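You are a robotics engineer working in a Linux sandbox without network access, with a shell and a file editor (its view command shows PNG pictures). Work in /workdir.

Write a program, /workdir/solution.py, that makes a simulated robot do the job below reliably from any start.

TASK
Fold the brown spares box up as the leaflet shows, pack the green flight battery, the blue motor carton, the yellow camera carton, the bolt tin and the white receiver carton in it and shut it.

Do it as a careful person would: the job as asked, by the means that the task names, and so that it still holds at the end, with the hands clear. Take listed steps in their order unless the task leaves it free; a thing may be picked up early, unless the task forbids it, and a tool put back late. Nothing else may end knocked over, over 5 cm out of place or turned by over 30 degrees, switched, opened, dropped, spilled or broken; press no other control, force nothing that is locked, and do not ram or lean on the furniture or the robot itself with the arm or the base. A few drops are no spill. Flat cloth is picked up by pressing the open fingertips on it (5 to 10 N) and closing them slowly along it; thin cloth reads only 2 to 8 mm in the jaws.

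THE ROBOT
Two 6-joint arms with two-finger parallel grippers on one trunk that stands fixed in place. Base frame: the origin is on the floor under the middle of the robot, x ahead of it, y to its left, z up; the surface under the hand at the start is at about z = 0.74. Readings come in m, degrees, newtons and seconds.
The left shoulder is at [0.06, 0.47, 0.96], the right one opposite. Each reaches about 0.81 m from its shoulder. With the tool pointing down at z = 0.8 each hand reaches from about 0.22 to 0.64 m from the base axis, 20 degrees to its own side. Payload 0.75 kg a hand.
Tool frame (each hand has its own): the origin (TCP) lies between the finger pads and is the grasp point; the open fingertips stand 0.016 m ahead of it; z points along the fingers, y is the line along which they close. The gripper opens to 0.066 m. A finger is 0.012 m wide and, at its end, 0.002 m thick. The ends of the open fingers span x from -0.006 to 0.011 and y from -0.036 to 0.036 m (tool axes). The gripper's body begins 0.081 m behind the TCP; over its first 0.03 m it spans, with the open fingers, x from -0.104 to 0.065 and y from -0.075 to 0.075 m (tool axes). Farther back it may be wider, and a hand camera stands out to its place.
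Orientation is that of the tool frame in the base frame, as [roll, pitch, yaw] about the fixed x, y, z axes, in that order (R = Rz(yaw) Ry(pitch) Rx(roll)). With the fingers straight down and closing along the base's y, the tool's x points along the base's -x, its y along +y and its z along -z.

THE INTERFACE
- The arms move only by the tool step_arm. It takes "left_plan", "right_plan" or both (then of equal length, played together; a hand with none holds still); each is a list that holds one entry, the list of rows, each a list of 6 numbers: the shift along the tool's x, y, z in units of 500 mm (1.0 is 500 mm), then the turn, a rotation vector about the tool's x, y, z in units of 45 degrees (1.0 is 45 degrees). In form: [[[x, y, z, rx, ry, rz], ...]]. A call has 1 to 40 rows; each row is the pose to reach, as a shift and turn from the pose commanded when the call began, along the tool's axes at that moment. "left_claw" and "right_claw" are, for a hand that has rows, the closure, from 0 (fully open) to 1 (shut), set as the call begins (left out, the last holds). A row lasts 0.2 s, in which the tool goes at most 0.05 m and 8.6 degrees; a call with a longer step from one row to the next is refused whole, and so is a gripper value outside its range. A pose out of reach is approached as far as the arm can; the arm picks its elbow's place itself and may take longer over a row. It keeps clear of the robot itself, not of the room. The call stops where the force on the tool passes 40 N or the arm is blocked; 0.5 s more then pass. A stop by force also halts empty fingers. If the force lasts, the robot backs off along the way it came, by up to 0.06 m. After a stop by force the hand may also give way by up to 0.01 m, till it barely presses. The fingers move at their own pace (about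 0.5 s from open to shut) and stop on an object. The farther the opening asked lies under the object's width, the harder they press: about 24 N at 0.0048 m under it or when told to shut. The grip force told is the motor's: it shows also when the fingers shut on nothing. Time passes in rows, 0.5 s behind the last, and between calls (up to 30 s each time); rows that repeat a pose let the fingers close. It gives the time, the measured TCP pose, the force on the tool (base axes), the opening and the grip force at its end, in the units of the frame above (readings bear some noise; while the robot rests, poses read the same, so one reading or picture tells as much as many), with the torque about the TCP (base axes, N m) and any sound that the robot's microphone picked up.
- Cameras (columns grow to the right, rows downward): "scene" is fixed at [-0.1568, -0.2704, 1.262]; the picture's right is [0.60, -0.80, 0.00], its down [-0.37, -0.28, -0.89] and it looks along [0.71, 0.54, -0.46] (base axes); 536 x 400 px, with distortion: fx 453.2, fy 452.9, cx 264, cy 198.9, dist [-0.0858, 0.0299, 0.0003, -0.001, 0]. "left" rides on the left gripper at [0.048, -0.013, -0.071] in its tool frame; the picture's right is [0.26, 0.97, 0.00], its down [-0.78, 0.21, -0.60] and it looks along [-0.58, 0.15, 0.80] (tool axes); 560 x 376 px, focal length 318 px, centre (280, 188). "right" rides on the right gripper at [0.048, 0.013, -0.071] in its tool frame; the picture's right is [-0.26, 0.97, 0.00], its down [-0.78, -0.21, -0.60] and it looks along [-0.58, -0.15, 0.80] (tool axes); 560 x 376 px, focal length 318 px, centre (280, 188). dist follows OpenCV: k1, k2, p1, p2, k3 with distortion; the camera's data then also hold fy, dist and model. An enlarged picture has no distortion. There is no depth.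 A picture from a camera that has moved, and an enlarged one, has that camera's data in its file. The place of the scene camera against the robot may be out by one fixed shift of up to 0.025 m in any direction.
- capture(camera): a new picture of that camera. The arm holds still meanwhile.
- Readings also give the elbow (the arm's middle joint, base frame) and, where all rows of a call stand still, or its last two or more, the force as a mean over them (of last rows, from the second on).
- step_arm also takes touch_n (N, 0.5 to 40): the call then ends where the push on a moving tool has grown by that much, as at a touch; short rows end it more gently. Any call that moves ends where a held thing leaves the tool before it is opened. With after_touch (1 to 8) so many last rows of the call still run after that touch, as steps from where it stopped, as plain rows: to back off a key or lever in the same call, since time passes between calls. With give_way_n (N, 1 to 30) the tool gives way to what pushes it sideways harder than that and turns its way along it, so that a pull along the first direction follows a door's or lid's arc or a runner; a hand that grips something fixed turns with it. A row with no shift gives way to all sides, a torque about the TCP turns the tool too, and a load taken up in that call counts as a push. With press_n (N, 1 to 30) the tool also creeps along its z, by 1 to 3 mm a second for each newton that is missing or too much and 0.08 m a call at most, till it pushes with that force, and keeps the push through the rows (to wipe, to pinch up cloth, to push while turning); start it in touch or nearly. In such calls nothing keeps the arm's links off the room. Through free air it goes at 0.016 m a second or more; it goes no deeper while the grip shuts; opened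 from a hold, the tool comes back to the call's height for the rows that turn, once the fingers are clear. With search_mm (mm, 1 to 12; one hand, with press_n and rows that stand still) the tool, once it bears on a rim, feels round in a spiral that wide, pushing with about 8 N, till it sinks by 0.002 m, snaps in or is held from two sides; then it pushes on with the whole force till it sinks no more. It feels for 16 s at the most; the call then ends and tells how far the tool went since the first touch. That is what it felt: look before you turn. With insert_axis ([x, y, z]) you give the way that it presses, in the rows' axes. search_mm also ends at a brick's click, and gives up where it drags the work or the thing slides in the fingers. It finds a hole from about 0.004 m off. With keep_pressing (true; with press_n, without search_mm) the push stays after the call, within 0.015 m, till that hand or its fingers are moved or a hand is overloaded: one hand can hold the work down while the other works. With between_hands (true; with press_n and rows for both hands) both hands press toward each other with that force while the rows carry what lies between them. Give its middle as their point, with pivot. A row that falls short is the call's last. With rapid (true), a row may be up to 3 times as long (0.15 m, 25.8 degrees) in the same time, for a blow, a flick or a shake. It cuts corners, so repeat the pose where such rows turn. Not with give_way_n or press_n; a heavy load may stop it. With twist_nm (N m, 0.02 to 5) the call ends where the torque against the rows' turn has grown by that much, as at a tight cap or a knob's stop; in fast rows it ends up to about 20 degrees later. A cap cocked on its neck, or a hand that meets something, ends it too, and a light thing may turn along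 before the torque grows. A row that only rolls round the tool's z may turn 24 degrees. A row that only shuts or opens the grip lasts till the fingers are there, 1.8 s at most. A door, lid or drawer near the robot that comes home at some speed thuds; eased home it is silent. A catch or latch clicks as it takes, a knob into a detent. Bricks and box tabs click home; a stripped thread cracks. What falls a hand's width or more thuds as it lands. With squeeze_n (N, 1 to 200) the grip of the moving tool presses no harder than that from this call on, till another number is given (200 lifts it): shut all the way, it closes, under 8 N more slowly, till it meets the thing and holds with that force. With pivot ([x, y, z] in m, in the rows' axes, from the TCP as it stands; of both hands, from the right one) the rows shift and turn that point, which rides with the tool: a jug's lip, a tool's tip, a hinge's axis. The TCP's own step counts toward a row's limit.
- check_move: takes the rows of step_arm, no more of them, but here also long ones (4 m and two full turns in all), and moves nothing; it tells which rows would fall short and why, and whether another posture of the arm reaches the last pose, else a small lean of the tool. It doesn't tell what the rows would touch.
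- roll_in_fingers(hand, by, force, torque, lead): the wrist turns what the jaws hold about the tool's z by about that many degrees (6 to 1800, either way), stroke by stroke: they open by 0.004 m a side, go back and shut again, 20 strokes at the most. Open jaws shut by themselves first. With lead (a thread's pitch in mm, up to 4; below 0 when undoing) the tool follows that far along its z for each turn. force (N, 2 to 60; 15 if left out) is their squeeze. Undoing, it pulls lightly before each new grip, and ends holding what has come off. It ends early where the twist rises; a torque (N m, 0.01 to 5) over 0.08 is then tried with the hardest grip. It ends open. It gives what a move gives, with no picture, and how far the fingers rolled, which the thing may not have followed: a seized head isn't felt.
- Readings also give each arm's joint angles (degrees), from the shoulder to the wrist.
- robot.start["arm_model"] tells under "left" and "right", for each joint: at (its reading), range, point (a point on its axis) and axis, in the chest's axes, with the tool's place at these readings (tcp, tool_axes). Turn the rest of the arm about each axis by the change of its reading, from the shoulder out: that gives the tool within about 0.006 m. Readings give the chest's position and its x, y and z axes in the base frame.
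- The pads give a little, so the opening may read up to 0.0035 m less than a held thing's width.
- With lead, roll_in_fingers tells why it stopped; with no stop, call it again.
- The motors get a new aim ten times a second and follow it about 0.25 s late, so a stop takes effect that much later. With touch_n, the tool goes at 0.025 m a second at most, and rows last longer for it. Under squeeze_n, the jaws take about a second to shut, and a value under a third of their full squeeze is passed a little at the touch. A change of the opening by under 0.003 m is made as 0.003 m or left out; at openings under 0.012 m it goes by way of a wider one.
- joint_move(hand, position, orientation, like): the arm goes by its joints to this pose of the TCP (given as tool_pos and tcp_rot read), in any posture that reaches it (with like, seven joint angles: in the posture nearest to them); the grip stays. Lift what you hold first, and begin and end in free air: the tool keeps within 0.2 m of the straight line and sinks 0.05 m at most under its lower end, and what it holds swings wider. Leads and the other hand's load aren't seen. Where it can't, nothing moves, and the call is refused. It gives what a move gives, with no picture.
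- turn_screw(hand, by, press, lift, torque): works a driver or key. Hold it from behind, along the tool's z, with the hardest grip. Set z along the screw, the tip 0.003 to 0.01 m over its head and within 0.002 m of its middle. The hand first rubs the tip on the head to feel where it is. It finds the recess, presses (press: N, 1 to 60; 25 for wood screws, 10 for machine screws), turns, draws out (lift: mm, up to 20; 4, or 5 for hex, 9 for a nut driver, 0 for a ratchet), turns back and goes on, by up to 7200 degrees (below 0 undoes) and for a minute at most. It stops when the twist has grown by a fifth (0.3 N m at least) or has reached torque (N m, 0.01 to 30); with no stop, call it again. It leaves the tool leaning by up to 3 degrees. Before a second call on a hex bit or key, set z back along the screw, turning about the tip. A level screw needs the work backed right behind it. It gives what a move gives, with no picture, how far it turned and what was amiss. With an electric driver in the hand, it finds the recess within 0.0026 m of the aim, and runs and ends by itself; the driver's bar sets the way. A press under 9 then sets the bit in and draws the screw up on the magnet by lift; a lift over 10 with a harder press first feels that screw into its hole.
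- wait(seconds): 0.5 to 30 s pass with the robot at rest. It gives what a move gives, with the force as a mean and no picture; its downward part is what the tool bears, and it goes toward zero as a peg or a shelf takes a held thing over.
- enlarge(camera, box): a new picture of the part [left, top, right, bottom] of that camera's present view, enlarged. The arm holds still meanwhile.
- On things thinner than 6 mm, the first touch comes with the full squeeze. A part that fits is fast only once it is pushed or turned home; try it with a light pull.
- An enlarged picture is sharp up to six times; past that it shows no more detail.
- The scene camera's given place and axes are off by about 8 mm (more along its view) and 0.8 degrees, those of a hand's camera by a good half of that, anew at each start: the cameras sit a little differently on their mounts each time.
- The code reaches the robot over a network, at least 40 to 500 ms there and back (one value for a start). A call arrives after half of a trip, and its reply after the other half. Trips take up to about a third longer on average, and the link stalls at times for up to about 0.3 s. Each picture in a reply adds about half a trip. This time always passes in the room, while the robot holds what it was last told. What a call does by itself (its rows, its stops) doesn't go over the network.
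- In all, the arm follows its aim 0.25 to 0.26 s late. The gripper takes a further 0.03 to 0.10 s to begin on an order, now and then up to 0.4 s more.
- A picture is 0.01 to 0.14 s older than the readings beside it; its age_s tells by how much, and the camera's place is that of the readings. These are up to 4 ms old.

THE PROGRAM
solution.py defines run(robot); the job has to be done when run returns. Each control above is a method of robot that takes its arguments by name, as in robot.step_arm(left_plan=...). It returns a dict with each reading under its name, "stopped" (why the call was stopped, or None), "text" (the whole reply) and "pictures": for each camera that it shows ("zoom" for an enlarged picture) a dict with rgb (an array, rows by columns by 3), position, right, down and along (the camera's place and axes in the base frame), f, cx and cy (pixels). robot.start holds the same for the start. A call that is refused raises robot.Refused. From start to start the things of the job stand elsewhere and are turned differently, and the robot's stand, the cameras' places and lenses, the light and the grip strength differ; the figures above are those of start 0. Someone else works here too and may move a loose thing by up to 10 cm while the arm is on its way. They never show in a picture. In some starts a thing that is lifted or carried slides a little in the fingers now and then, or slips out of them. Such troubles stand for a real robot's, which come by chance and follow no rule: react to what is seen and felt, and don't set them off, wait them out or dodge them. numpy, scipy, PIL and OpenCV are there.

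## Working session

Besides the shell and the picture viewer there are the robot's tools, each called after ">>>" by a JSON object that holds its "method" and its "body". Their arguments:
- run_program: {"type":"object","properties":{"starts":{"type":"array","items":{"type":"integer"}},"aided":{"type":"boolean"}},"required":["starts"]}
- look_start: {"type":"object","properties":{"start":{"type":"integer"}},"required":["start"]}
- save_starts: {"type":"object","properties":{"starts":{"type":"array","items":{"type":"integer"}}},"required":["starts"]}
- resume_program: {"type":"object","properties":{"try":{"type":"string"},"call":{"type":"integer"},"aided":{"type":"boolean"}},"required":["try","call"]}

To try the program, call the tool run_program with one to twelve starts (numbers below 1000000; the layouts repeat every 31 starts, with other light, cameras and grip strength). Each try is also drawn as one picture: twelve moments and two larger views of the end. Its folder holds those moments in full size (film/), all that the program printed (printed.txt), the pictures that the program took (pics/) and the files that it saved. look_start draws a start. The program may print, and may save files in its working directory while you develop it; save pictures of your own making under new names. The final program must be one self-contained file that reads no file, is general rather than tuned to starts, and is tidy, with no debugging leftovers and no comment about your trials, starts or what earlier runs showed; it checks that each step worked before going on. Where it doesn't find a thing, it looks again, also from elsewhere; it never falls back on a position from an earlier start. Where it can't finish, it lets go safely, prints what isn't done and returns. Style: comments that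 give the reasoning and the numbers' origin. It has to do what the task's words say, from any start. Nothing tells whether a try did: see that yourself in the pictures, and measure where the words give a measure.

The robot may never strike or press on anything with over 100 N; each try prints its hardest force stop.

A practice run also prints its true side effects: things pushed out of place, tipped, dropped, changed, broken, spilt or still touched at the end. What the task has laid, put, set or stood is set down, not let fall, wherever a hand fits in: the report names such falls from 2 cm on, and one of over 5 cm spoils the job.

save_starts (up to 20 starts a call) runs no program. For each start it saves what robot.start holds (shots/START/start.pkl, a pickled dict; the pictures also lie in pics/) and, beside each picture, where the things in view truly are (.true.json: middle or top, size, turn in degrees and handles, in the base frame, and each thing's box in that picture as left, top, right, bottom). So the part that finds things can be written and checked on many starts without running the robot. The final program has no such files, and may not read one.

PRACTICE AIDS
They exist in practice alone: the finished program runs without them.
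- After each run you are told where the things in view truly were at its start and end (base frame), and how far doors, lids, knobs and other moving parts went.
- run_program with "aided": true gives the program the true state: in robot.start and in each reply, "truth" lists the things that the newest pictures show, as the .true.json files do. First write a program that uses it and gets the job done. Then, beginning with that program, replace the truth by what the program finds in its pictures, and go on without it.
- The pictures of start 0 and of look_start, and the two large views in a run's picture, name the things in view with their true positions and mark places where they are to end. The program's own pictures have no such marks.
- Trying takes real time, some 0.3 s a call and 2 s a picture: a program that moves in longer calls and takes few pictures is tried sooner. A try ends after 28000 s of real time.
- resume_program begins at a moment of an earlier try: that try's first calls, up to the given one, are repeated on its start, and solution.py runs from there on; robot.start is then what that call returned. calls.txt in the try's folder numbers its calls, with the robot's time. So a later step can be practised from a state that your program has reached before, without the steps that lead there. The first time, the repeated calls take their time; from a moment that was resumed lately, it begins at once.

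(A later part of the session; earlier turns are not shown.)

```bash
cd /workdir && cat src/fold.py
```

```text
from survey import *
# ---------------------------------------------------------------- creasing

INNER, MIDDLE, OUTER = -1, 0, 1


class Stance:
    """A hand that works across a crease: the jaws close at right angles to it.

    Places are in mm from the crease: x outward, z up. 'roll' tips the hand's top inward, about
    the crease. Free choices, made for the arm's sake: which finger is the outer one ('flip'),
    a lean about the line along which the jaws close, and the place along the crease."""

    def __init__(self, arm, frame, flip=1, lean=0, along=0):
        self.arm, self.frame, self.flip, self.lean, self.along = arm, frame, flip, lean, along

    def tip(self, which, width):
        """The lowest point of that fingertip; its edge is 10 mm wide."""
        return finger(which * self.flip, width * MM) + X * 5 * MM * np.clip(-self.lean / 5, -1, 1)

    def at(self, which, x, z, roll, width):
        R = self.frame[:3, :3] @ spin(1, -np.radians(roll))
        R = tool(np.zeros(3), np.zeros(3), -R[:, 2], self.flip * R[:, 0])[:3, :3] @ spin(1, np.radians(self.lean))
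        return pose(R, apply(self.frame, np.array([x, self.along, z]) * MM) - R @ self.tip(which, width))

    def where(self, which):
        """x and z of a fingertip, as the readings have it."""
        return apply(inv(self.frame) @ self.arm.now, self.tip(which, self.arm.width / MM))[::2] / MM

    def go(self, rig, key, step=0.012, **options):
        rig.move(self.arm, self.at(*key), step=step, about=self.tip(key[0], key[4]), **options)


def stance(bench, name, keys, places=(0,), most_lean=30):
    """The left hand's best stance at this crease for these poses, and how good it is."""
    options = [Stance(bench.rig.left, bench.box.crease(name), flip, lean, along) for flip in (1, -1)
               for lean in range(-most_lean, most_lean + 1, 10) for along in places]
    return bench.best(bench.rig.left, [(abs(s.lean) / 2 + abs(s.along) / 8, [s.at(*key) for key in keys], s) for s in options],
                      f"work at the {name}")


def polar(r, angle, out=0.0):
    """The point r mm up a panel that stands at this angle, 'out' mm off its outer side."""
    a = np.radians(angle)
    return r * np.cos(a) + out * np.sin(a), r * np.sin(a) - out * np.cos(a)


def sprung(angle):
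    """Where a crease comes to rest after it was bent this far (measured on this card)."""
    return 0.6 * (angle - 13)


PRESS = 17  # N on the fingertip that holds the blank down


def bear(rig, st, which, x, z, roll, width, force=PRESS):
    """Set one fingertip down at x, z and press with it. Returns where the readings have it."""
    arm, tip = st.arm, st.tip(which, width)
    arm.press, arm.drag = 0, np.zeros(3)
    path = rig.trace(arm, [st.at(which, x, z + 4, roll, width), st.at(which, x, z, roll, width)], 0.005, tip)
    rig.play({arm: path}, loaded=True, rest=0)
    arm.press, arm.press_at = force, tip
    rig.play({arm: [arm.aim]}, loaded=True, rest=0)
    return st.where(which)


class Rocker:
    """A hand whose inner fingertip pins the blank beside a crease while the hand rolls about that
    tip and the jaws move. Both jaws move alike, so the hand has to go along with them."""

    def __init__(self, bench, st, back, wide, height):
        self.rig, self.st, self.arm, self.roll = bench.rig, st, st.arm, 0.0
        rig = self.rig
        bench.travel(st.arm, st.at(INNER, -back, height + 40, 0, wide), OPEN)
        rig.move(st.arm, st.at(INNER, -back, height + 18, 0, wide), st.at(INNER, -back, height + 8, 0, wide),
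                 step=0.015, width=wide * MM, squeeze_n=200)
        x, z = -back - 0.7 * (st.where(INNER)[0] + back), 0.0
        if height < 3:
            # The outer tip has to graze the table, which may end before the panel does. So both
            # tips feel the card, and the hand rolls till the outer one is the card's 3 mm lower.
            outer = bear(rig, st, OUTER, x + 0.6 * wide, 0, -4, wide, 8)[1]
            st.arm.press = 0
            st.go(rig, (OUTER, x + 0.6 * wide, 8, 0, wide), loaded=True, rest=0)
            st.go(rig, (INNER, x, 8, 0, wide), loaded=True, rest=0)
            z = bear(rig, st, INNER, x, 0, 2, wide, 8)[1]
            self.felt = outer, z, bear(rig, st, OUTER, x + wide, z - 3, -5, wide, 8)[1]
            self.roll = np.degrees((outer - 2.9 - z) / wide)
        self.x, self.z = bear(rig, st, INNER, x, z, self.roll, wide)

    @property
    def width(self):
        return self.arm.width / MM

    def to(self, roll, width, shut=0.0, squeeze=7, pace=3.5, press=PRESS):
        """Roll while the jaws go to 'width'; they are told to shut by 'shut' mm more. Under 8 N
        they close 2.8 mm in a row, and they open faster than the arm can follow."""
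        st, arm = self.st, self.arm
        for _ in range(2):
            n = int(max(abs(roll - self.roll) / pace, (self.width - width) / 2.8)) + 1
            path = [arm.aim]
            for k in range(1, n + 1):
                w = width if width > self.width else self.width + (width - self.width) * k / n
                path.append(arm.solve(st.at(INNER, self.x, self.z, self.roll + (roll - self.roll) * k / n, w), path[-1]))
                if path[-1] is None:
                    raise Trouble(f"the {arm.side} hand cannot roll there")
            arm.press, arm.press_at = press, st.tip(INNER, width)
            # While the jaws squeeze, a pull inward moves their load from the pinning finger to the outer one.
            arm.drag = -st.frame[:3, 0] * (0.33 if shut else 0)
            try:
                self.rig.play({arm: path[1:]}, {arm: (width - shut) * MM}, loaded=True, rest=0, squeeze_n=squeeze)
                self.roll = roll
                break
            except Slipped:  # the panel's edge has begun to slide on the finger, as it has to
                x, z = st.where(OUTER) - st.where(INNER)
                self.roll = np.degrees(np.arctan2(z, x))

    def leave(self, steep):
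        """Open in steps: a rolled hand that opens at once rams its lower fingertip into the table.
        The blank stays pinned until the panel has sprung back. A steep panel needs the hand rolled
        back to get free; a low one would be dragged down by that."""
        for _ in range(5):
            width = min(self.width + min(9 / max(np.sin(np.radians(self.roll)), 0.1), 22), 66)
            self.to(min(self.roll, 74 - width) if steep else self.roll, width, squeeze=200, pace=8, press=10)
            if width > 62:
                break
        self.arm.press = 0
        back = self.arm.goal @ pose(p=-Z * 0.025)
        self.rig.move(self.arm, back, shifted(back, Z * 0.04), step=0.015, rest=0)


def carried(length, back, up, roll):
    """The opening at this roll if the panel's edge sticks to the outer finger 'up' mm above the tip."""
    a = np.radians(roll)
    along, across = back * np.cos(a), back * np.sin(a) + up
    return along + np.sqrt(max(length ** 2 - across ** 2, 0))


def peel(bench, st, length, back):
    """Raise a flat panel: the outer fingertip grips its 3 mm cut edge and carries it round."""
    hand = Rocker(bench, st, back, min(back + length + 7, 66), 0)
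    level = hand.roll
    hand.to(level, back + length, 8, 11)
    hand.to(level + 4, hand.width, 8, 11, pace=1)
    hand.to(20, hand.width - 1, 7, 11)
    hand.to(42, hand.width - 3.5, 5, 9)
    hand.leave(False)
    return 48


def bend(bench, st, length, angle, most):
    """Take a panel that stands off the table on to 'most' degrees. A low one is first carried by
    its edge, since it slides on the finger only when 50 degrees steeper than the hand's roll.
    Then the outer tip pushes it round the crease. Returns the angle that it aimed at."""
    edge, height = polar(length, angle, 1.5)
    back = min(61.5 - edge, length + 4)
    hand = Rocker(bench, st, back, 66, height)
    ways = [np.add(polar(0.62 * back, a, 1.5), (back, -3)) for a in np.linspace(90, most, 2 + int((most - 90) / 30))]
    ways = [(np.degrees(np.arctan2(v, u)), np.hypot(u, v)) for u, v in ways]
    if angle < 55:
        hand.to(0, back + edge, 5)
        for roll in (22, 44):
            hand.to(roll, max(carried(length, back, height - 3, roll), hand.width - 10), 3)
        steeper = np.degrees(np.arcsin(min((0.7 * back + height - 3) / length, 1)))
        if steeper < 42:
            ways, most = [], 44 + steeper
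        else:
            ways = [(44, back * np.sin(np.radians(most - 5)) / np.sin(np.radians(most - 49)))]
    for roll, width in ways:
        while hand.width > width + 2:
            before = hand.width
            share = min(1, 12 / (before - width))
            hand.to(hand.roll + (roll - hand.roll) * share, before + (width - before) * share)
            if hand.width > before - 0.4 * share * (before - width):
                break
    hand.leave(most > 120)
    return most


# For each kind of panel: its length and the pin's place behind the crease for the first lift (mm), the
# angle at which it has to rest at the least, and how far it is bent for that. Sides and wings must stand
# nearly upright to pass each other. The flap is left short of that: its spring holds the lid shut.
CREASING = {"side": (51.5, 8, 79, 165), "wing": (43, 8, 78, 160), "flap": (44, 8, 60, 120), "wall": (51, 3.5, 42, 136)}
ROCKING = [(INNER, -10, 0, 0, 66), (INNER, -10, 0, 44, 50), (INNER, -45, 0, 0, 66), (INNER, -45, 0, 35, 35), (INNER, -20, 80, 0, 66)]


def crease(bench, name):
    """Card springs back by almost half, and the jaws span little more than a panel, so the panel
    is taken up in three or four goes, with a look after each."""
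    length, back, least, most = CREASING[name.split()[-1]]
    point = apply(PANELS[name].crease, -X * 0.03) / MM

    def stands():
        return bench.track(point, {name: (0, 110)})[name] >= least

    def go():
        st, angle = stance(bench, name, ROCKING, (0, 25, -25))[0], bench.box.angle[name]
        reached = peel(bench, st, length, back) if angle < 6 else bend(bench, st, length, angle, most if angle > 62 else min(most, 136))
        bench.box = bench.box.bent({name: sprung(reached)})

    if not stands():
        bench.until(stands, go, f"fold the {name} up", 9)


# ---------------------------------------------------------------- moving the box

def berth(bench, y, extra):
    """The best place for the box and a way there. Near x = 0.42, with the lid to the right, the left
    arm reaches every crease. 'extra' are points (mm) where the fingers will need room."""
    box, ground = bench.box, bench.ground
    skin = np.vstack(Box(np.eye(4), box.angle).slabs())[::2]
    needed = np.vstack([skin, np.pad(extra, ((0, 0), (0, 1))) * MM])
    now = np.r_[box.place[:2, 3], np.degrees(heading_of(box.place)) % 360]

    def place(p):
        return on_table(p[0], p[1], np.radians(p[2]), box.place[2, 3])

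    def crowding(p, points):
        points = apply(place(p), points)
        return max(0.012 - min(ground.at(ground.to_things, points).min(), points[:, 0].min() - 0.13), 0) / MM

    def cost(p):
        return np.sum(((p - [0.42, y, 178]) / [0.015, 0.07, 7]) ** 2) + crowding(p, needed) / 3

    goal = min((np.array([x, v, a]) for x in np.arange(0.39, 0.48, 0.01) for v in np.arange(0.1, 0.47, 0.01)
                for a in range(166, 191, 4)), key=cost)
    if cost(now) < cost(goal) + 0.8:
        return []
    t = np.linspace(0, 1, 17)[:, None]
    ways = [(np.hypot(dx, dy) * 50 + abs(goal[2] + turn - now[2]) / 30, now + t * (goal + [0, 0, turn] - now) + np.sin(np.pi * t) * [dx, dy, 0])
            for dx in np.arange(-0.12, 0.1, 0.03) for dy in np.arange(-0.09, 0.1, 0.03) for turn in (-360, 0, 360)]
    return [place(p) for p in min(ways, key=lambda way: way[0] + sum(crowding(p, skin) for p in way[1]) / 4)[1]]


def wall_grips(bench, name):
    """Grips from above on a standing wall: (cost, pose in the box's axes)."""
    frame = inv(bench.box.place) @ bench.box.crease(name)
    return [(abs(lean) / 4, Stance(bench.rig.left, frame, flip, lean).at(MIDDLE, -3.2 if name == "front wall" else 1, 16, 0, 30))
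            for flip in (1, -1) for lean in range(-40, 41, 10)]


def carry_by_wall(bench, poses):
    """Take the wall at the first pose, go through the others and let go."""
    rig, arm = bench.rig, bench.rig.left
    bench.travel(arm, shifted(poses[0], Z * 0.06), 36 * MM)
    rig.move(arm, poses[0], step=0.015, rest=0)
    rig.grip(arm, 0, rows=4, squeeze_n=200)
    if not 0.001 < arm.width < 0.014:
        raise Trouble("the wall is not between the jaws")
    rig.move(arm, *poses[1:], step=0.014)
    rig.grip(arm, 30 * MM, rows=2)
    rig.move(arm, shifted(poses[-1], Z * 0.06), step=0.02, rest=0)


def slide(bench, name, y, extra):
    """Slide the box to its berth by a standing wall, with a new grip where the wrist runs out."""
    def go():
        way = berth(bench, y, extra)
        for end in (17, 12, 8, 4):
            options = [(cost, [shifted(way[0] @ G, Z * 0.06)] + [B @ G for B in way[:end]], G) for cost, G in wall_grips(bench, name)]
            if max(ease(bench.rig.left, poses) for _, poses, _ in options) > 0:
                break
        G = bench.best(bench.rig.left, options, f"take the {name}", 30 * MM)[0]
        carry_by_wall(bench, [B @ G for B in way[:end]])
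        bench.box = Box(way[end - 1], bench.box.angle)

    def there():
        bench.track((0, 30, 0), {name: (60, 100)} if "side" in name else None)
        return not berth(bench, y, extra)

    if berth(bench, y, extra):
        bench.until(there, go, "slide the box within reach", 5)


def pin(bench):
    """The right hand holds the lid down with both open fingertips, so that the blank cannot slide."""
    rig, arm = bench.rig, bench.rig.right
    if arm.pinning:
        return
    options = []
    for x, y in ((0, 335), (0, 295), (0, 255), (40, 335), (-40, 335)):
        point = apply(bench.box.place, np.array([x, y, 2]) * MM)
        out = unit((point - arm.chain.shoulder) * [1, 1, 0])
        for lean in range(0, 51, 10):
            for flip in (1, -1):
                T = tool(TIP + X * 5 * MM * flip * (lean > 0), point, rot(np.cross(out, Z), lean) @ -Z, flip * np.cross(Z, out))
                options.append((lean / 5 + (335 - y + abs(x)) / 20, [shifted(T, Z * 0.06), T], T))
    T = bench.best(arm, options, "hold the lid down")[0]
    bench.travel(arm, shifted(T, Z * 0.06), OPEN)
    rig.move(arm, shifted(T, Z * 0.01), step=0.02, rest=0)
    rig.move(arm, T, step=0.005, rest=0)
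    arm.press, arm.press_at, arm.drag, arm.pinning = 14, TIP, np.zeros(3), True
    rig.play({arm: [arm.aim]}, loaded=True)


def unpin(bench):
    arm = bench.rig.right
    if arm.pinning:
        arm.press, arm.pinning = 0, False
        bench.rig.move(arm, shifted(arm.goal, Z * 0.01), shifted(arm.goal, Z * 0.06), step=0.015, loaded=True)
    bench.travel(arm, PARK)


# ---------------------------------------------------------------- ears and walls

def holding(box, name, point, toward, flip, lean):
    """The tool pose that pinches this point of a panel (mm on the flat blank), with the fingers
    pointing 'toward' along the panel and leaning in its plane."""
    along = spin(2, np.radians(lean)) @ np.r_[toward, 0.0]
    return box.frame(name) @ tool(TIP, np.r_[np.array(point) * MM, CARD / 2], along, flip * Z)


def fold_ear(bench, name):
    """A push on an ear only slides the light blank, so the jaws take the ear and turn it, far enough
    for it to rest nearly square."""
    rig, arm, side, most = bench.rig, bench.rig.left, PANELS[name].parent, 155
    sx, sy = np.sign(PANELS[name].crease[:2, 3])

    def look():
        # Seen from the box's middle, an ear that is not in stands out against the table.
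        return bench.track((sx * 80, sy * 80, 0), {side: (70, 95), name: (0, 90)}, (-0.35 * sx, 0, 0))[name] > 50

    def go():
        pin(bench)
        look()
        box = bench.box
        start, wall = box.angle[name], (box.angle[side] + 88) / 2

        def poses(flip, lean):
            def at(ear, height=130):
                return holding(box.bent({name: ear, side: wall}), name, (sx * height, sy * 128), (-sx, 0), flip, lean)
            return ([at(start, 180)] + [at(a) for a in np.linspace(start, most, 12)]
                    + [at(a) for a in np.linspace(most, sprung(most), 6)] + [at(sprung(most), 180)])

        above, held, *turn, away = bench.best(arm, [(abs(a) / 3, poses(f, a), poses(f, a)) for f in (1, -1) for a in range(-30, 31, 10)],
                                              f"take the {name}", 30 * MM)[0]
        bench.travel(arm, above, 30 * MM)
        rig.move(arm, held, step=0.015, rest=0)
        rig.grip(arm, 0, squeeze_n=10)
        if arm.width < 1 * MM:
            raise Trouble("it is not between the jaws")
        rig.move(arm, *turn, step=0.016)
        rig.grip(arm, 24 * MM, rows=1, squeeze_n=200)
        rig.move(arm, away, step=0.02, rest=0)
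        bench.box = box.bent({name: sprung(most)})

    bench.until(look, go, f"turn the {name} in")


def raise_front(bench):
    """Take the half raised inner wall, crease it fully while the table holds the front wall, and
    then carry the front wall up by it."""
    rig, arm, box = bench.rig, bench.rig.left, bench.box
    start, front = max(box.angle["inner wall"], 62), max(box.angle["front wall"], 0)

    def poses(flip, lean, most):
        def at(front, inner, reach=184):
            return holding(box.bent({"front wall": front, "inner wall": min(inner, 155 - front)}), "inner wall", (0, -reach), (0, 1), flip, lean)
        rest = sprung(most)
        return [[at(front, start, 235), at(front, start)],
                [at(0, a) for a in np.linspace(start, 138, 7)] if front < 10 else [at(front, start)],
                [at(front, a) for a in ((120, 100, 75) if front < 10 else (75,))],
                [shifted(at(a, 75), -Z * 2 * MM) for a in np.linspace(front, 92, 8)] + [at(a, 75) for a in (75, 60, sprung(92))],
                [at(sprung(92), 75, 225)]]

    options = [(abs(a) / 4, poses(f, a, 92)) for f in (1, -1) for a in range(-30, 31, 10)]
    down, over, back, up, away = bench.best(arm, [(cost, sum(p, []), p) for cost, p in options], "take the inner wall", 30 * MM)[0]
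    bench.travel(arm, down[0], 52 * MM)
    rig.move(arm, down[1], step=0.015, rest=0)
    rig.grip(arm, 0, rows=4, squeeze_n=200)
    if arm.width < 1 * MM:
        raise Trouble("it is not between the jaws")
    # A push on the table keeps the narrow wall top flat, so that the outer crease takes the bend.
    arm.press, arm.press_at, arm.drag = 8, TIP + Z * 0.035, np.zeros(3)
    rig.move(arm, *over, step=0.012, loaded=True)
    arm.press = 0
    rig.move(arm, *back, step=0.016, loaded=True, rest=0)
    rig.move(arm, *up, step=0.014)
    rig.grip(arm, 24 * MM, rows=1)
    rig.move(arm, *away, step=0.02, rest=0)
    bench.box = box.bent({"front wall": sprung(92), "inner wall": 75})


LOCKED = {"front wall": 89.5, "wall top": 85, "inner wall": 95, "left side": 89, "right side": 89,
          "left front ear": 90, "right front ear": 90}


def roll_over(bench):
    """The open jaws push the front wall upright, close on it and the inner wall like a fork on a
    ridge, sink, and squeeze the two together at the floor, where the tabs find their slots."""
    rig = bench.rig
    st = stance(bench, "front wall", [(OUTER, 70, 36, -38, 48), (OUTER, -2, 36, -38, 48), (OUTER, 2, 3, 0, 35)], most_lean=10)[0]
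    bench.travel(st.arm, st.at(OUTER, 85, 80, -38, 48), 48 * MM)
    st.go(rig, (OUTER, 70, 36, -38, 48), 0.015, rest=0)
    st.go(rig, (OUTER, -2, 36, -38, 48), 0.008)
    for x, z, roll, width, squeeze in ((-1, 28, -33, 38, 7), (-1, 20, -24, 31, 7), (-1, 19, -10, 21, 7), (-1, 22, 0, 20, 7),
                                       (0, 24, 3, 29, 200), (1, 12, 5, 29, 200), (1.5, 12, 2, 35, 200), (1.5, 3.5, 2, 35, 200)):
        st.go(rig, (OUTER, x, z, roll, width), 0.004, width=width * MM, squeeze_n=squeeze, loaded=True)
    rig.text = ""
    for roll in (2, 0, -6, 2, -6, 2):
        st.go(rig, (OUTER, 1.5, 3, roll, max(st.arm.width / MM - 8, 9)), 0.004, width=0, loaded=True)
        if st.arm.width < 10 * MM and roll > 0:
            break
    rig.grip(st.arm, 30 * MM, rows=2)
    st.go(rig, (MIDDLE, -3, 90, 0, 30), 0.015)
    bench.box = bench.box.bent(LOCKED)
```

```bash
cd /workdir && cat exp/dev.py exp/e41.py exp/off.py lg; cat src/pack.py src/shut.py
```

```text
from fold import *
import pickle, sys, time, traceback
np.set_printoptions(precision=1,suppress=True,linewidth=200)
LOG=open('log.txt','w'); DET=open('detail.txt','w')
def say(*a): print(*a,file=LOG,flush=True); det(*a)
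def det(*a): print(*a,file=DET,flush=True)
KNOWN={}; CUR={}
class Spy:
    def __init__(s,robot,n=0): s.r=robot; s.n=n; s.start=robot.start; s.Refused=robot.Refused; s.t=0; s.note(robot.start); CUR['spy']=s
    def note(s,r):
        s.last=r; s.t=r.get('time',s.t)
        if r.get('truth'): s.truth={t['name'].replace('brown spares box','').strip():t for t in r['truth']}; KNOWN.update(s.truth)
    def __getattr__(s,name):
        def f(**k):
            s.n+=1; r=getattr(s.r,name)(**k); s.note(r)
            if r.get('stopped'): (det if 'left the tool' in r['stopped'] else say)('   STOP',s.n,r['stopped'][:90])
            for l in r['text'].split('\n'):
                if any(w in l for w in ('sound','click','thud','heard','short','slid')): say('   TXT',s.n,l[:160])
            if name=='step_arm' and 'bench' in CUR and 'corr' in CUR and CUR['bench'].box is not None: step_note(s,r,k)
            return r
        return f
def angles(T=None): return ' '.join(f"{short(n)}={t['now']:.0f}" for n,t in sorted((T or CUR['spy'].truth).items()) if 'now' in t and abs(t['now'])>1.5)
def step_note(s,r,k):
    b=CUR['bench']; side='left' if 'left_plan' in k else 'right'; a=getattr(b.rig,side); a.read(r); B=CUR['corr']@true_place(); t=KNOWN['']
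    T=inv(B)@a.now
    if T[2,3]<.12: det(f"    {s.n} {s.t:.0f}s {side[0]} {sys._getframe(4).f_code.co_name}<{sys._getframe(5).f_code.co_name} tips {apply(T,finger(1,a.width))*1000} {apply(T,finger(-1,a.width))*1000} w={a.width*1000:.1f} g={r[side+'_grip_force']:.0f} F={(B[:3,:3].T@a.force).round()} | {angles()} @{t['centre'][0]*1000:.0f},{t['centre'][1]*1000:.0f},{t['centre'][2]*1000-740:.0f},{t['yaw']:.0f}")
def checkpoint(name,bench):
    spy=bench.rig.robot; bench.rig.robot=None
    import __main__
    for c in (Bench,Rig,Arm,Chain,Ground,Box,Block): c.__module__='__main__'; setattr(__main__,c.__name__,c)
    pickle.dump(dict(n=spy.n,bench=bench,known=KNOWN,corr=CUR.get('corr')),open(f'ck_{name}.pkl','wb')); bench.rig.robot=spy; say(f'CK {name} {spy.n} {spy.t:.0f}s')
def restore(robot,path):
    import __main__
    for c in (Bench,Rig,Arm,Chain,Ground,Box,Block): setattr(__main__,c.__name__,c)
    d=pickle.load(open(path,'rb')); KNOWN.update(d['known']); CUR['corr']=d['corr']; CUR['bench']=b=d['bench']; b.rig.robot=Spy(robot,d['n']); b.rig.robot.truth=KNOWN; return b
def true_place(): b=KNOWN['']; return on_table(*b['centre'][:2],np.radians(b['yaw']),0.74)
def snap(rig,name,P,w=70):
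    c=CUR.get('scene') or rig.look(); CUR['scene']=c; u=pixels(c,apply(inv(camera_pose(c)),P)); H,W=400,536
    x=int(np.clip(u[0]-w,0,W-2*w)); y=int(np.clip(u[1]-w*.75,0,H-1.5*w))
    z=rig.call('enlarge',camera='scene',box=[x,y,x+2*w,y+int(1.5*w)])['pictures']['zoom']
    cv2.imwrite(f's_{rig.robot.n:03d}_{name}.png',z['rgb'][:,:,::-1])
def short(n): return ''.join(w[0] for w in n.split()).upper()
def save_map(bench,name='map.png'):
    g=bench.ground; im=np.zeros(g.SHAPE+(3,),np.uint8); im[...,1]=np.clip(g.to_things*2500,0,200)*(g.to_things>0)+50*(g.to_things>0); im[...,2]=200*(g.to_tall<0); im[...,0]=255*g.board
    for s in bench.box.slabs():
        c=np.int32((s[:,1::-1]-g.LOW[::-1])/g.CELL); cv2.polylines(im,[cv2.convexHull(c)],True,(255,255,255))
    cv2.imwrite(name,im[::-1,::-1])
def wrap(owner,name,after):
    f=owner[name] if isinstance(owner,dict) else getattr(owner,name)
    def g(*a,**k):
        r=f(*a,**k); after(r,*a,**k); return r
    owner.__setitem__(name,g) if isinstance(owner,dict) else setattr(owner,name,g)
def _refit(r,box,shot,loose):
    b,share=r; s=CUR['spy']; D=inv(CUR['corr']@true_place())@b.place
    pickle.dump(dict(place=box.place,angle=box.angle,loose=loose,pose=shot['pose'],open=np.packbits(shot['open']),true=CUR['corr']@true_place(),ang={n:t['now'] for n,t in KNOWN.items() if 'now' in t}),open(f'rf_{s.n:04d}.pkl','wb'))
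    say(f"  {s.n} {s.t:.0f}s fit {share:.2f} e {D[0,3]*1000:.0f},{D[1,3]*1000:.0f},{np.degrees(heading_of(D)):.1f} @{b.place[0,3]*1000:.0f},{b.place[1,3]*1000:.0f},{np.degrees(heading_of(b.place))%360:.0f}",*[f"{short(n)} {b.angle[n]:.0f}/{KNOWN.get(n,{}).get('now',-99):.0f}"+('' if n in s.truth else '?') for n in loose])
def _spot(r,shot,name,*a):
    share,b=r; t=KNOWN.get(name); s=CUR['spy']; e=''
    if b is not None and t and 'corr' in CUR: e=f"e {(b.place[:3,3]-apply(CUR['corr'],[*t['centre'][:2],t['foot_top_z'][0]]))*1000} {(np.degrees(heading_of(b.place))-t['yaw']+45)%90-45:.0f} @{np.multiply(t['centre'],1000)} t{t.get('tilt')}"
    say(f"  {s.n} {s.t:.0f}s spot {name.split()[0]} {share:.2f} {e}")
def _calibrate(r,*a): CUR['corr']=r[0]@inv(true_place()); say('cal',list(r[1].values()),round(r[2],2),(r[0]-true_place())[:3,3]*1000)
_print=print
def hook():
    G=globals(); wrap(G,'refit',_refit); wrap(G,'spot',_spot); wrap(G,'calibrate',_calibrate)
    wrap(Bench,'best',lambda r,b,arm,o,what,*a: (say if r[1]<3 else det)('  best',what,round(r[1]),*((r[0].flip,r[0].lean,r[0].along) if isinstance(r[0],Stance) else ())))
    wrap(Rocker,'__init__',lambda r,s,*a: hasattr(s,'felt') and say('  felt',np.array(s.felt),round(s.roll,1)))
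    wrap(Bench,'withdraw',lambda r,b,arm: say('  WITHDRAW',arm.side,repr(sys.exc_info()[1])))
def begin(robot):
    hook(); CUR['bench']=b=Bench(Rig(Spy(robot))); return b
def guarded(f):
    def run(robot):
        try: f(robot)
        except Exception: say('FAILED',traceback.format_exc()[-700:])
    return run
from dev import *
@guarded
def run(robot):
    bench=begin(robot); survey(bench); save_map(bench); checkpoint('cal',bench)
    def rating(name):
        try: return stance(bench,name,ROCKING,(0,25,-25))[1]
        except Trouble: return -99
    first,second=sorted(('left side','right side'),key=lambda n:-rating(n))
    crease(bench,first); checkpoint('s1',bench)
    slide(bench,first,.33,[(x,-235) for x in (-70,0,70)]+[(-165,0),(165,0)]); checkpoint('sl',bench)
    crease(bench,second); checkpoint('s2',bench)
    for n in ('left front ear','right front ear'): fold_ear(bench,n)
    checkpoint('e',bench)
    crease(bench,'inner wall'); checkpoint('i',bench)
    pin(bench); raise_front(bench); bench.track((0,-70,0),{'front wall':(0,100),'inner wall':(30,110)}); checkpoint('u',bench)
    roll_over(bench); bench.track((0,-70,0),{'front wall':(30,100)}); say(angles()); checkpoint('f',bench)
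# offline helpers
import sys,json,pickle,glob
sys.path[:0]=['/workdir/src']
from survey import *
np.set_printoptions(precision=1,suppress=True,linewidth=200)
def load_shot(png):
    s=json.load(open(png.replace('.png','.json'))); s['rgb']=cv2.imread(png)[:,:,::-1].copy(); return s
def posed(arm,s):
    s['q']=arm.chain.inverse(camera_pose(s)@inv(arm.told_mount)); s['pose']=arm.true(s['q'])@arm.mount
    points=hand_points(OPEN); s['open']=np.ones(s['rgb'].shape[:2],np.uint8)
    s['open']-=cv2.dilate(painted(s,[apply(arm.true(s['q']),points[(k*points[:,1]>0)&(points[:,2]>-.06)]) for k in (-1,1)]),np.ones((13,13))); return s
def truth(n):
    T={}
    for f in glob.glob(f'/workdir/shots/{n}/pics/*.true.json'):
        d=json.load(open(f)); d=d['things'] if isinstance(d,dict) else d
        for t in d: T[t['name']]=t
    return T
def start(n): return pickle.load(open(f'/workdir/shots/{n}/start.pkl','rb'))
def place(n): b=truth(n)['brown spares box']; return on_table(*b['centre'][:2],np.radians(b['yaw']),.74)
def load_ck(path):
    import __main__
    for c in (Bench,Rig,Arm,Chain,Ground,Box,Block): setattr(__main__,c.__name__,c)
    return pickle.load(open(path,'rb'))
#!/bin/bash
# lg run start [from] [to]
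sed 's/np.float64//g; s/  */ /g; s/stopped in //; s/the force on the tool passed its limit at//; s/(the readings.*//' /workdir/runs/$1_start$2/log.txt | cut -c1-${W:-150} | sed -n "${3:-1},${4:-\$}p"
from fold import *
# ---------------------------------------------------------------- packing

def hand_points(width):
    """Points on the hand's skin (tool axes), about 7 mm apart on the fingers."""
    points = []
    for d in range(0, 85, 7):
        inner, outer = width / MM / 2 + 0.095 * d, width / MM / 2 + min(1.3 + 0.43 * d, 30)
        xs = np.linspace(max(-1.4 - 0.35 * d, -28), 8.6 + 0.2 * d, 2 + d // 14)
        points += [(x, k * y, 16 - d) for x in xs for y in (inner, outer) for k in (-1, 1)]
    for xs, half, z in (((-22, 0, 22), 77, -74), ((48, 65), 35, -62), ((-104, -80, -55), 25, -94)):  # rail, cameras
        points += [(x, y, z - dz) for x in xs for y in np.linspace(-half, half, 9) for dz in (0, 30)]
    return np.array(points) * MM


class Block:
    """Something box-shaped that stands on its 'place'."""

    def __init__(self, place, size):
        self.place, self.size = place, np.array(size, float)

    def distance(self, points):
        d = np.abs(apply(inv(self.place), points) - self.size * Z / 2) - self.size / 2
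        return np.linalg.norm(np.maximum(d, 0), axis=-1) + np.minimum(d.max(-1), 0)


def panel_blocks(box):
    blocks = []
    for name, panel in PANELS.items():
        low, high = panel.outline.min(0), panel.outline.max(0)
        blocks.append(Block(box.frame(name) @ pose(p=np.r_[(low + high) / 2, 0]), np.r_[high - low, CARD]))
    return blocks


def room(T, width, blocks, table):
    """How far the hand keeps from the blocks, and all but its tips from the table."""
    points = apply(T, hand_points(width))
    return min([b.distance(points).min() for b in blocks] + [points[24:, 2].min() - table])


# Length, width and height (mm) as the pictures show them, and the place in the box: two rows that
# leave room for the open fingers, the wings and the flap.
GOODS = {
    "green flight battery": ((75, 34, 29), (-32, -37)),
    "blue motor carton": ((44, 44, 27), (46, -33)),
    "yellow camera carton": ((50, 36, 26), (-54, 40)),
    "bolt tin": ((45, 45, 20), (6, 36)),
    "white receiver carton": ((42, 30, 20), (59, 38)),
}


class Grip:
    """Jaws on a thing: 'turn' 0 closes across its width, and 'lean' tips the hand about the jaws' line."""

    def __init__(self, size, turn, lean):
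        R = spin(2, np.radians(turn))
        self.width = size[0] if turn % 180 == 90 else size[1]
        self.pose = tool(TIP, Z * max(size[2] - 17 * MM, 7 * MM), R @ spin(1, np.radians(lean)) @ -Z, R @ Y)
        self.lean, self.turn = lean, turn


def grips(size, is_round=False):
    turns = range(0, 360, 30) if is_round else range(0, 360, 90 if size[0] < 53 * MM else 180)
    return [Grip(size, turn, lean) for turn in turns for lean in (0, 10, -10, 20, -20, 30, -30, 40, -40)]


def grip_ease(arm, grip, place, blocks, table, spare):
    T = place @ grip.pose
    score = min(ease(arm, [T, shifted(T, Z * 0.05)]), 10)
    if score > -5:
        score += min(room(T, grip.width + spare, blocks, table) / MM, 6) * 3
    return score - abs(grip.lean) / 5


def travel(rig, arm, T, blocks, width=None, clear=0.035):
    """A free move to T, straight in the joints but for the shoulder, which lifts the hand over the blocks."""
    q0, q1 = arm.aim, arm.solve(T)
    if q1 is None:
        raise Trouble(f"the {arm.side} hand does not reach {T[:3, 3].round(3)}")
    t = np.linspace(0, 1, 25)[:, None]
    bump = np.minimum(1, 6 * np.minimum(t, 1 - t))
    for lift in np.radians(range(0, 45, 4)):
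        path = q0 + t * (q1 - q0) - bump * lift * np.eye(6)[1]
        rooms = np.array([room(arm.true(q), OPEN, blocks, 0) for q in path])
        if np.all(rooms > np.minimum(clear, np.minimum(rooms[0] + 0.1 * t[:, 0], rooms[-1] + 0.1 * (1 - t[:, 0])) - 0.004)):
            break
    rows = []
    for a, b in zip(path[[0, 4, 20]], path[[4, 20, 24]]):
        n = int(max(np.divide(gap(arm.true(a), arm.true(b)), (0.032, 7)))) + 1
        rows += [a + (b - a) * (k + 1) / n for k in range(n)]
    rig.play({arm: rows}, None if width is None else {arm: width})


def pick(rig, arm, grip, place, blocks):
    T = place @ grip.pose
    over = shifted(T, Z * 0.05)
    travel(rig, arm, over, blocks, width=min(grip.width + 22 * MM, OPEN))
    rig.move(arm, shifted(T, Z * 0.03), T, step=0.02)
    rig.grip(arm, 0, rows=4, squeeze_n=14)
    rig.move(arm, over, step=0.02, rest=0)


def put(rig, arm, grip, place, blocks, rise):
    T = place @ grip.pose
    over = shifted(T, Z * rise)
    travel(rig, arm, over, blocks, clear=0.055)
    rig.move(arm, shifted(T, Z * 0.008), step=0.02)
    rig.move(arm, shifted(T, -Z * 0.001), step=0.005)
    rig.grip(arm, grip.width + 12 * MM, rows=2, squeeze_n=200)
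    rig.move(arm, over, step=0.025, rest=0)
from pack import *
# ---------------------------------------------------------------- shutting

def on_lid(box, st, wall, lid, along, flap=0.0):
    """The point of the outer face that lies 'along' mm beyond the flap's crease, as the stance counts."""
    frame = box.bent({"back wall": wall, "lid": lid, "lid flap": flap}).frame("lid flap" if along > 0 else "lid")
    return apply(inv(st.frame) @ frame, np.array([0, 315.5 + along, 0]) * MM)[::2] / MM


def sweep_keys(box, st):
    wall, lid = box.angle["back wall"], box.angle["lid"]
    keys = []
    for a in np.linspace(wall, 90 - lid, 6):
        roll = 12 * (90 - lid - a) / (90 - lid - wall)
        x, z = on_lid(box, st, a, lid, 0)
        keys.append((st.INNER, x + 22 * np.sin(np.radians(roll)), z - 22 * np.cos(np.radians(roll)), roll, 66))
    keys += [(st.INNER, *on_lid(box, st, 90, a, -19), roll, 66) for a, roll in ((10, 0), (20, 5), (30, 10), (40, 15), (50, 20), (57, 22))]
    keys += [(st.INNER, *on_lid(box, st, 90, 59, -40), 8, 66)]
    first = keys[0]
    return [(st.INNER, first[1] - 30, first[2] + 90, 12, 66), (st.INNER, first[1] - 22, first[2], 12, 66)] + keys


def tuck_keys(box, st):
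    keys = []
    for wall, lid, flap, a, b in ((89, 61, 68, 40, 36), (88, 64, 80, 40, 35), (87, 67, 92, 39, 34), (86, 70, 104, 38, 33), (85, 74, 112, 38, 32),
                                  (85, 78, 110, 38, 31), (85, 81, 107, 38, 30), (85, 84, 104, 38, 29)):
        rear, front = on_lid(box, st, wall, lid, -a), on_lid(box, st, wall, lid, b, flap)
        dx, dz = front - rear
        keys.append((st.INNER, *rear, np.degrees(np.arctan2(dz, dx)), min(np.hypot(dx, dz), 66)))
    return keys
```

```bash
cd /workdir && ./lg 069 20 | tail -42; tail -22 runs/069_start20/detail.txt | cut -c1-230
```

```text
 felt [ 1.6 1.4 -1.2] -2.3
 60 136s fit 1.00 e -0,1,-0.1 @532,354,155 RS 25/22
 71 155s fit 1.00 e -0,1,-0.1 @531,354,155 RS 38/36
 87 180s fit 1.01 e -1,-0,0.2 @537,352,156 RS 65/65
 101 203s fit 0.91 e -1,-1,-0.7 @531,354,156 RS 76/76
 114 225s fit 0.92 e -2,-1,-0.7 @529,355,156 RS 80/79
CK s1 114 225s
 122 247s fit 1.00 e -1,-1,-0.5 @420,332,178 RS 79/79
CK sl 122 247s
 124 250s fit 0.97 e -0,-1,-0.5 @420,331,178 LS 1/0
 felt [ 1.2 1.2 -1.2] -2.6
 144 284s fit 0.98 e -1,0,-0.2 @419,330,178 LS 24/20
 156 306s fit 1.00 e -2,-0,0.2 @404,329,180 LS 35/33
 STOP 166 row 1 (left hand):  40 N 
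 WITHDRAW left Stopped('row 1 (left hand):  40 N 
 171 333s fit 0.78 e -24,3,-0.2 @397,323,181 LS 101/67
CK s2 171 333s
 178 346s fit 0.98 e -1,0,-0.2 @374,325,181 LS 68/67 LFE 0/0
 187 369s fit 0.95 e -1,1,-0.5 @376,326,181 LS 67/67 LFE 76/77
 189 372s fit 0.78 e -0,0,-0.6 @375,326,181 RS 79/79 RFE 1/0
 198 398s fit 0.94 e -0,1,-0.6 @375,325,181 RS 80/80 RFE 76/77
CK e 198 398s
 200 400s fit 0.92 e -1,0,-0.7 @376,326,181 IW -2/0?
 felt [ 1.3 1.2 -1.5] -2.6
 220 432s fit 0.82 e -1,1,-0.5 @376,326,181 IW 19/15
 231 452s fit 0.80 e -1,1,-0.4 @376,326,181 IW 29/26
 243 473s fit 0.80 e -1,1,-0.4 @376,326,181 IW 37/35
 259 501s fit 0.96 e -0,-0,-0.4 @375,327,181 IW 65/62
CK i 259 501s
 269 528s fit 0.97 e -1,-1,-0.4 @376,328,181 FW 40/38 IW 70/71
CK u 269 528s
 STOP 274 row 6 (left hand):  52 N 
FAILED ~~~~~~~~^^^^^^^^^^^^^^^^^^^^^^^^^^^^^^^^^^^^^^^^^^^^^^^^^^^^^^^^^^^^^^^^^^^^^^^^^^^^^^^
 File "solution.py", line 399, in move
 return self.play({arm: self.trace(arm, poses, step, about)},
 ~~~~~~~~~^^^^^^^^^^^^^^^^^^^^^^^^^^^^^^^^^^^^^^^^^^^^
 None if width is None else {arm: width}, **options)
 ^^^^^^^^^^^^^^^^^^^^^^^^^^^^^^^^^^^^^^^^^^^^^^^^^^^
 File "solution.py", line 379, in play
 raise (Slipped if "left the tool" in stopped else Stopped)(stopped)
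<run_path>.Stopped: row 6 (left hand):  52 N 

    265 521s l move<raise_front tips [  -1.6 -113.    73.8] [  -1.6 -111.3   72.7] w=2.0 g=25 F=[-8.  5. -6.] | FW=47 IW=74 LFE=77 RFE=77 WT=2 @374,324,2,-179
    266 523s l grip<raise_front tips [  -1.7 -122.5   79.6] [  -1.5 -102.2   66.6] w=24.1 g=0 F=[-1.  0.  0.] | FW=39 IW=72 LFE=77 RFE=77 @374,324,2,-179
  269 528s fit 0.97 e -1,-1,-0.4 @376,328,181 FW 40/38 IW 70/71
CK u 269 528s
  best work at the front wall 12 1 0 0
    270 532s l swing<travel tips [  -2.2 -176.9   80.1] [  -1.9 -139.1  109.6] w=47.9 g=0 F=[-2. -0.  4.] | FW=38 IW=71 LFE=77 RFE=77 @374,324,2,-179
    271 534s l move<go tips [  -2.1 -162.7   37.8] [  -1.9 -125.    67.3] w=47.9 g=0 F=[-1. -2.  6.] | FW=41 IW=74 LFE=77 RFE=77 @374,324,2,-179
    272 537s l move<go tips [ -3.5 -96.6  39.1] [ -3.4 -58.3  68.8] w=48.4 g=2 F=[-6. -7. -2.] | FW=85 IW=81 LFE=107 LS=67 RFE=93 WT=2 @374,324,1,-179
    273 538s l move<go tips [ -4.2 -91.2  36.1] [ -3.6 -52.7  62.6] w=46.8 g=8 F=[ 4.  1. 18.] | FW=94 IW=79 LFE=121 LS=71 RFE=106 WT=2 @374,324,1,-179
   STOP 274 stopped in row 6 (left hand): the force on the tool passed its limit at 52 N (the readings
    274 540s l move<go tips [ -5.4 -92.8  40.4] [ -4.  -48.6  63.4] w=49.8 g=2 F=[3. 3. 8.] | FW=92 IW=79 LFE=119 LS=72 RFE=100 WT=4 @375,324,1,-179
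    275 541s r play<move tips [  0.2 314.4   4.1] [-51.3 355.8   3.9] w=66.1 g=0 F=[-1. -3. 14.] | FW=92 IW=80 LFE=117 LS=72 RFE=97 WT=4 @375,325,1,-179
FAILED     ~~~~~~~~^^^^^^^^^^^^^^^^^^^^^^^^^^^^^^^^^^^^^^^^^^^^^^^^^^^^^^^^^^^^^^^^^^^^^^^^^^^^^^^
  File "solution.py", line 399, in move
    return self.play({arm: self.trace(arm, poses, step, about)},
           ~~~~~~~~~^^^^^^^^^^^^^^^^^^^^^^^^^^^^^^^^^^^^^^^^^^^^
                     None if width is None else {arm: width}, **options)
                     ^^^^^^^^^^^^^^^^^^^^^^^^^^^^^^^^^^^^^^^^^^^^^^^^^^^
  File "solution.py", line 379, in play
    raise (Slipped if "left the tool" in stopped else Stopped)(stopped)
<run_path>.Stopped: stopped in row 6 (left hand): the force on the tool passed its limit at 52 N (the readings are from after the stop); the commanded pose is now the measured one
```

```bash
cd /workdir && ls runs | tail -30 | tr '\n' ' '; ls exp | tr '\n' ' '; ls runs/054_start6 | tr '\n' ' '; cat runs/054_start6/log.txt | cut -c1-220 | head -40
```

```text
046_start6 047_start6 048_start6 049_start6 050_start6 051_start6 052_start6 053_start6 054_start6 055_start6 056_start6 057_start6 058_start6 059_start6 060_start6 061_start6 062_start6 063_start6 064_start6 065_start6 066_start6 067_start6 068_start1 068_start20 068_start24 068_start26 069_start1 069_start20 069_start24 069_start26 blank_old.py dev.py dev_old.py e1.py e10.py e11.py e12.py e13.py e14.py e15.py e16.py e17.py e18.py e19.py e2.py e20.py e21.py e22.py e23.py e24.py e25.py e26.py e27.py e28.py e29.py e3.py e30.py e31.py e32.py e33.py e34.py e35.py e36.py e37.py e38.py e39.py e4.py e40.py e41.py e5.py e6.py e7.py e8.py e9.py kin_old.py o1.py o2.py o3.py o4.py off.py rectall.py t1.py calls.txt ck_f.pkl detail.txt film film.png log.txt pics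 printed.txt s_273_low.png s_276_sq.png s_279_sq.png s_283_end.png solution.py [271 456s]    z 12 r 2 in [-33.   11.6] out [ 2.9 12.7] g 0.2 w=35.9 F=[ 6. -2. -5.] tip=[  1.  -76.1  13.7]: FW=90 IW=49 LFE=90 LS=90 RS=90 WT=98 box 427,350,1 172.0
[272 458s]    z 3.5 r 2 in [-33.    0.7] out [2.5 1.9] g 0.7 w=35.5 F=[ 0. -1.  4.] tip=[  2.5 -76.    2.8]: FW=90 IW=52 LFE=90 LS=90 RS=90 WT=97 box 427,350,1 172.0
[274 460s]    z 3 r 2 in [-23.3   0.2] out [1.6 1. ] g 22.4 w=25.0 F=[-1. -1.  6.] tip=[  2.8 -80.4   2.1]: FW=89 IW=68 LFE=90 LS=90 RS=90 WT=93 box 427,350,1 172.0
[275 461s]    z 3 r 0 in [-17.7   1. ] out [1.4 1. ] g 22.8 w=19.1 F=[-5. -2.  0.] tip=[  2.4 -83.1   2.5]: FW=89 IW=88 LFE=90 LS=90 RS=90 WT=80 box 427,350,1 172.0
[277 463s]    z 2 r -6 in [-8.   1.8] out [0.5 1. ] g 21.9 w=8.6 F=[-11.  -0.   4.] tip=[  2.7 -87.6   2.9]: FW=90 IW=108 LFE=90 LS=89 L=-2 LF=3 RS=89 WT=72 box 427,349,7 172.0 t4
[278 464s]    z 3 r 2 in [-7.4  1.8] out [1.2 2.1] g 21.5 w=8.6 F=[10.  0. -5.] tip=[  2.6 -87.9   3.4]: FW=90 IW=104 LFE=90 LS=89 RS=89 WT=77 box 428,350,2 172.0
   TXT 280 heard: click, click
[280 466s]    open w=30.4 F=[10. -2. -6.] tip=[  1.9 -86.8   3.8]: FW=90 IW=98 LFE=90 LS=89 RFE=90 RS=89 WT=81 box 428,350,2 172.0
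[282 468s] rolled: FW=90 IW=98 LFE=90 LS=89 RFE=90 WT=81 box 428,350,2 172.0
CHECKPOINT f 282
```

```bash
cd /workdir && grep -E "^ +(8[8-9]|9[0-9]|10[0-9]|11[0-4]|15[7-9]|16[0-9]) " runs/069_start20/detail.txt | cut -c1-190
```

```text
    88 183s l swing<travel tips [55.9 -0.7 87.1] [122.   -0.6  87. ] w=66.1 g=0 F=[-2. -0.  4.] | RS=65 @535,348,1,155
    89 185s l move<__init__ tips [57.  -0.3 55. ] [123.1  -0.1  54.9] w=66.1 g=0 F=[-0.  0.  4.] | RS=65 @535,348,1,155
    90 188s l bear<__init__ tips [58.2 -0.2  3. ] [123.4   0.2   3.1] w=65.2 g=0 F=[ 7.  1. 11.] | RS=65 @535,348,1,155
    91 189s l bear<__init__ tips [58.1 -0.4  2.7] [123.3   0.    2.8] w=65.2 g=0 F=[ 2. -0. 27.] | RS=65 @535,348,1,155
    92 190s l to<bend tips [58.2 -0.5  3. ] [109.9  -0.3  17.9] w=53.8 g=0 F=[ 9.  0. 21.] | RS=82 @535,348,1,155
    93 192s l to<bend tips [58.  -0.6  3.2] [97.2 -0.3 23.5] w=44.2 g=0 F=[ 8.  1. 22.] | RS=102 @535,348,1,155
    94 193s l to<bend tips [58.8 -0.4  3.2] [87.7 -0.3 21.8] w=34.4 g=0 F=[10.  1. 23.] | RS=117 @535,348,1,155
    95 195s l to<bend tips [59.2 -1.5  3. ] [80.9 -1.7 17. ] w=25.8 g=1 F=[14.  1. 24.] | RS=134 @535,348,1,156
    96 196s l to<bend tips [56.  -0.5  6.8] [80.4 -0.6 14.2] w=25.5 g=7 F=[-2.  1. 26.] | RBE=-8 RFE=-8 RS=141 @535,348,1,155
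    97 198s l to<leave tips [50.9 -0.7  3. ] [97.4 -1.5 15.8] w=48.2 g=2 F=[-15.  -0.   5.] | RS=96 @532,349,1,156
    98 199s l to<leave tips [50.3 -0.3  2.9] [115.8  -1.7  12. ] w=66.1 g=0 F=[-12.  -1.   6.] | RS=76 @530,350,1,156
    99 201s l move<leave tips [47.8 -2.2 68.6] [113.3  -3.2  77.6] w=66.1 g=0 F=[ 0. -1. -6.] | RS=76 @529,350,1,156
  101 203s fit 0.91 e -1,-1,-0.7 @531,354,156 RS 76/76
    102 206s l swing<travel tips [46.2 -0.8 91.2] [112.3  -1.8  91.2] w=66.1 g=0 F=[-10.  -2.  -3.] | RS=76 @529,350,1,156
    103 208s l move<__init__ tips [46.8 -0.7 58.2] [112.9  -1.4  58.4] w=66.1 g=0 F=[-2.  1.  4.] | RS=76 @529,350,1,156
    104 211s l bear<__init__ tips [49.4 -0.7  3.2] [114.8  -1.5   3.2] w=65.5 g=0 F=[ 3.  1. 10.] | RS=76 @530,350,1,156
    105 212s l bear<__init__ tips [49.2 -0.9  2.8] [114.4  -1.7   2.6] w=65.2 g=0 F=[-1. -1. 29.] | RS=76 @530,350,1,156
    106 214s l to<bend tips [49.2 -0.9  3. ] [98.8 -1.3 29.6] w=56.3 g=0 F=[10.  1. 21.] | RS=98 @530,350,1,156
    107 216s l to<bend tips [49.  -1.2  3.1] [85.9 -1.5 27.5] w=44.2 g=0 F=[12.  3. 23.] | RS=115 @529,350,1,156
    108 218s l to<bend tips [49.5 -1.3  3.1] [76.5 -1.5 21.3] w=32.5 g=0 F=[16.  2. 24.] | RS=134 @529,350,1,156
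    109 219s l to<bend tips [45.5 -1.4  7.2] [75.1 -1.7 16.9] w=31.1 g=8 F=[-2.  0. 26.] | RBE=-12 RFE=-11 RS=143 @529,350,1,156
    110 220s l to<leave tips [41.7 -0.5  3.4] [93.3 -1.2 18.9] w=53.8 g=2 F=[-14.  -1.   6.] | RS=102 @527,351,1,156
    111 221s l to<leave tips [42.5 -0.5  3. ] [108.   -1.6  12. ] w=66.1 g=0 F=[-12.   0.   5.] | RS=80 @526,351,1,156
    112 223s l move<leave tips [40.7 -1.8 68.3] [105.9  -2.4  77. ] w=65.8 g=0 F=[ 2. -0. -6.] | RS=79 @526,351,1,156
  114 225s fit 0.92 e -2,-1,-0.7 @529,355,156 RS 80/79
    157 310s l swing<travel tips [-146.2   -5.6   69.1] [-80.7  -5.4  68.8] w=65.5 g=0 F=[12. -4.  0.] | LS=33 RS=79 @402,326,2,179
    158 311s l move<__init__ tips [-144.8   -5.8   37.3] [-79.3  -5.7  37.8] w=65.5 g=0 F=[-0.  0.  4.] | LS=33 RS=79 @402,326,2,179
    159 314s l bear<__init__ tips [-145.5   -6.1    3.4] [-79.7  -5.9   3.8] w=65.8 g=1 F=[ 6. -2.  9.] | LS=33 RS=79 @402,326,1,179
    160 314s l bear<__init__ tips [-145.    -6.2    2.9] [-78.9  -6.    3.2] w=66.1 g=1 F=[-1.  1. 28.] | LS=33 RS=79 @403,326,1,179
    161 316s l to<bend tips [-137.4   -6.1    3.1] [-78.9  -5.9   3.7] w=58.5 g=2 F=[-9.  3. 19.] | LS=34 RS=79 @403,326,1,179
    162 318s l to<bend tips [-129.1   -5.8   24. ] [-79.3  -5.6   4.4] w=53.5 g=0 F=[-7.  2. 22.] | LS=62 RS=79 @402,326,1,179
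    163 320s l to<bend tips [-109.    -5.6   34.7] [-77.5  -5.5   4.8] w=43.4 g=0 F=[-0. -0. 26.] | LS=94 RS=79 @403,326,1,179
    164 322s l to<bend tips [-99.3  -5.5  25.3] [-78.3  -5.6   4.8] w=29.4 g=0 F=[ 1. -3. 25.] | LS=111 RS=79 @403,326,1,179
    165 324s l to<bend tips [-90.2  -5.3  15.3] [-79.1  -5.4   4.6] w=15.4 g=0 F=[ 0. -1. 22.] | LS=127 RS=79 @403,326,1,179
    166 325s l to<leave tips [-98.6  -5.2  24.3] [-78.8  -5.5   4.5] w=28.0 g=0 F=[-1. -1.  5.] | LS=114 RS=79 @402,326,1,179
    167 326s l move<withdraw tips [-107.7   -4.6   34.4] [-78.1  -5.2   4.7] w=42.0 g=0 F=[-5.  1. -2.] | LS=96 RS=79 @399,326,1,179
    168 328s l move<withdraw tips [-117.8   -0.8  108.3] [-87.9  -2.3  79.3] w=41.7 g=0 F=[ 1. -0. -7.] | LS=67 RS=79 @372,323,1,-179
```

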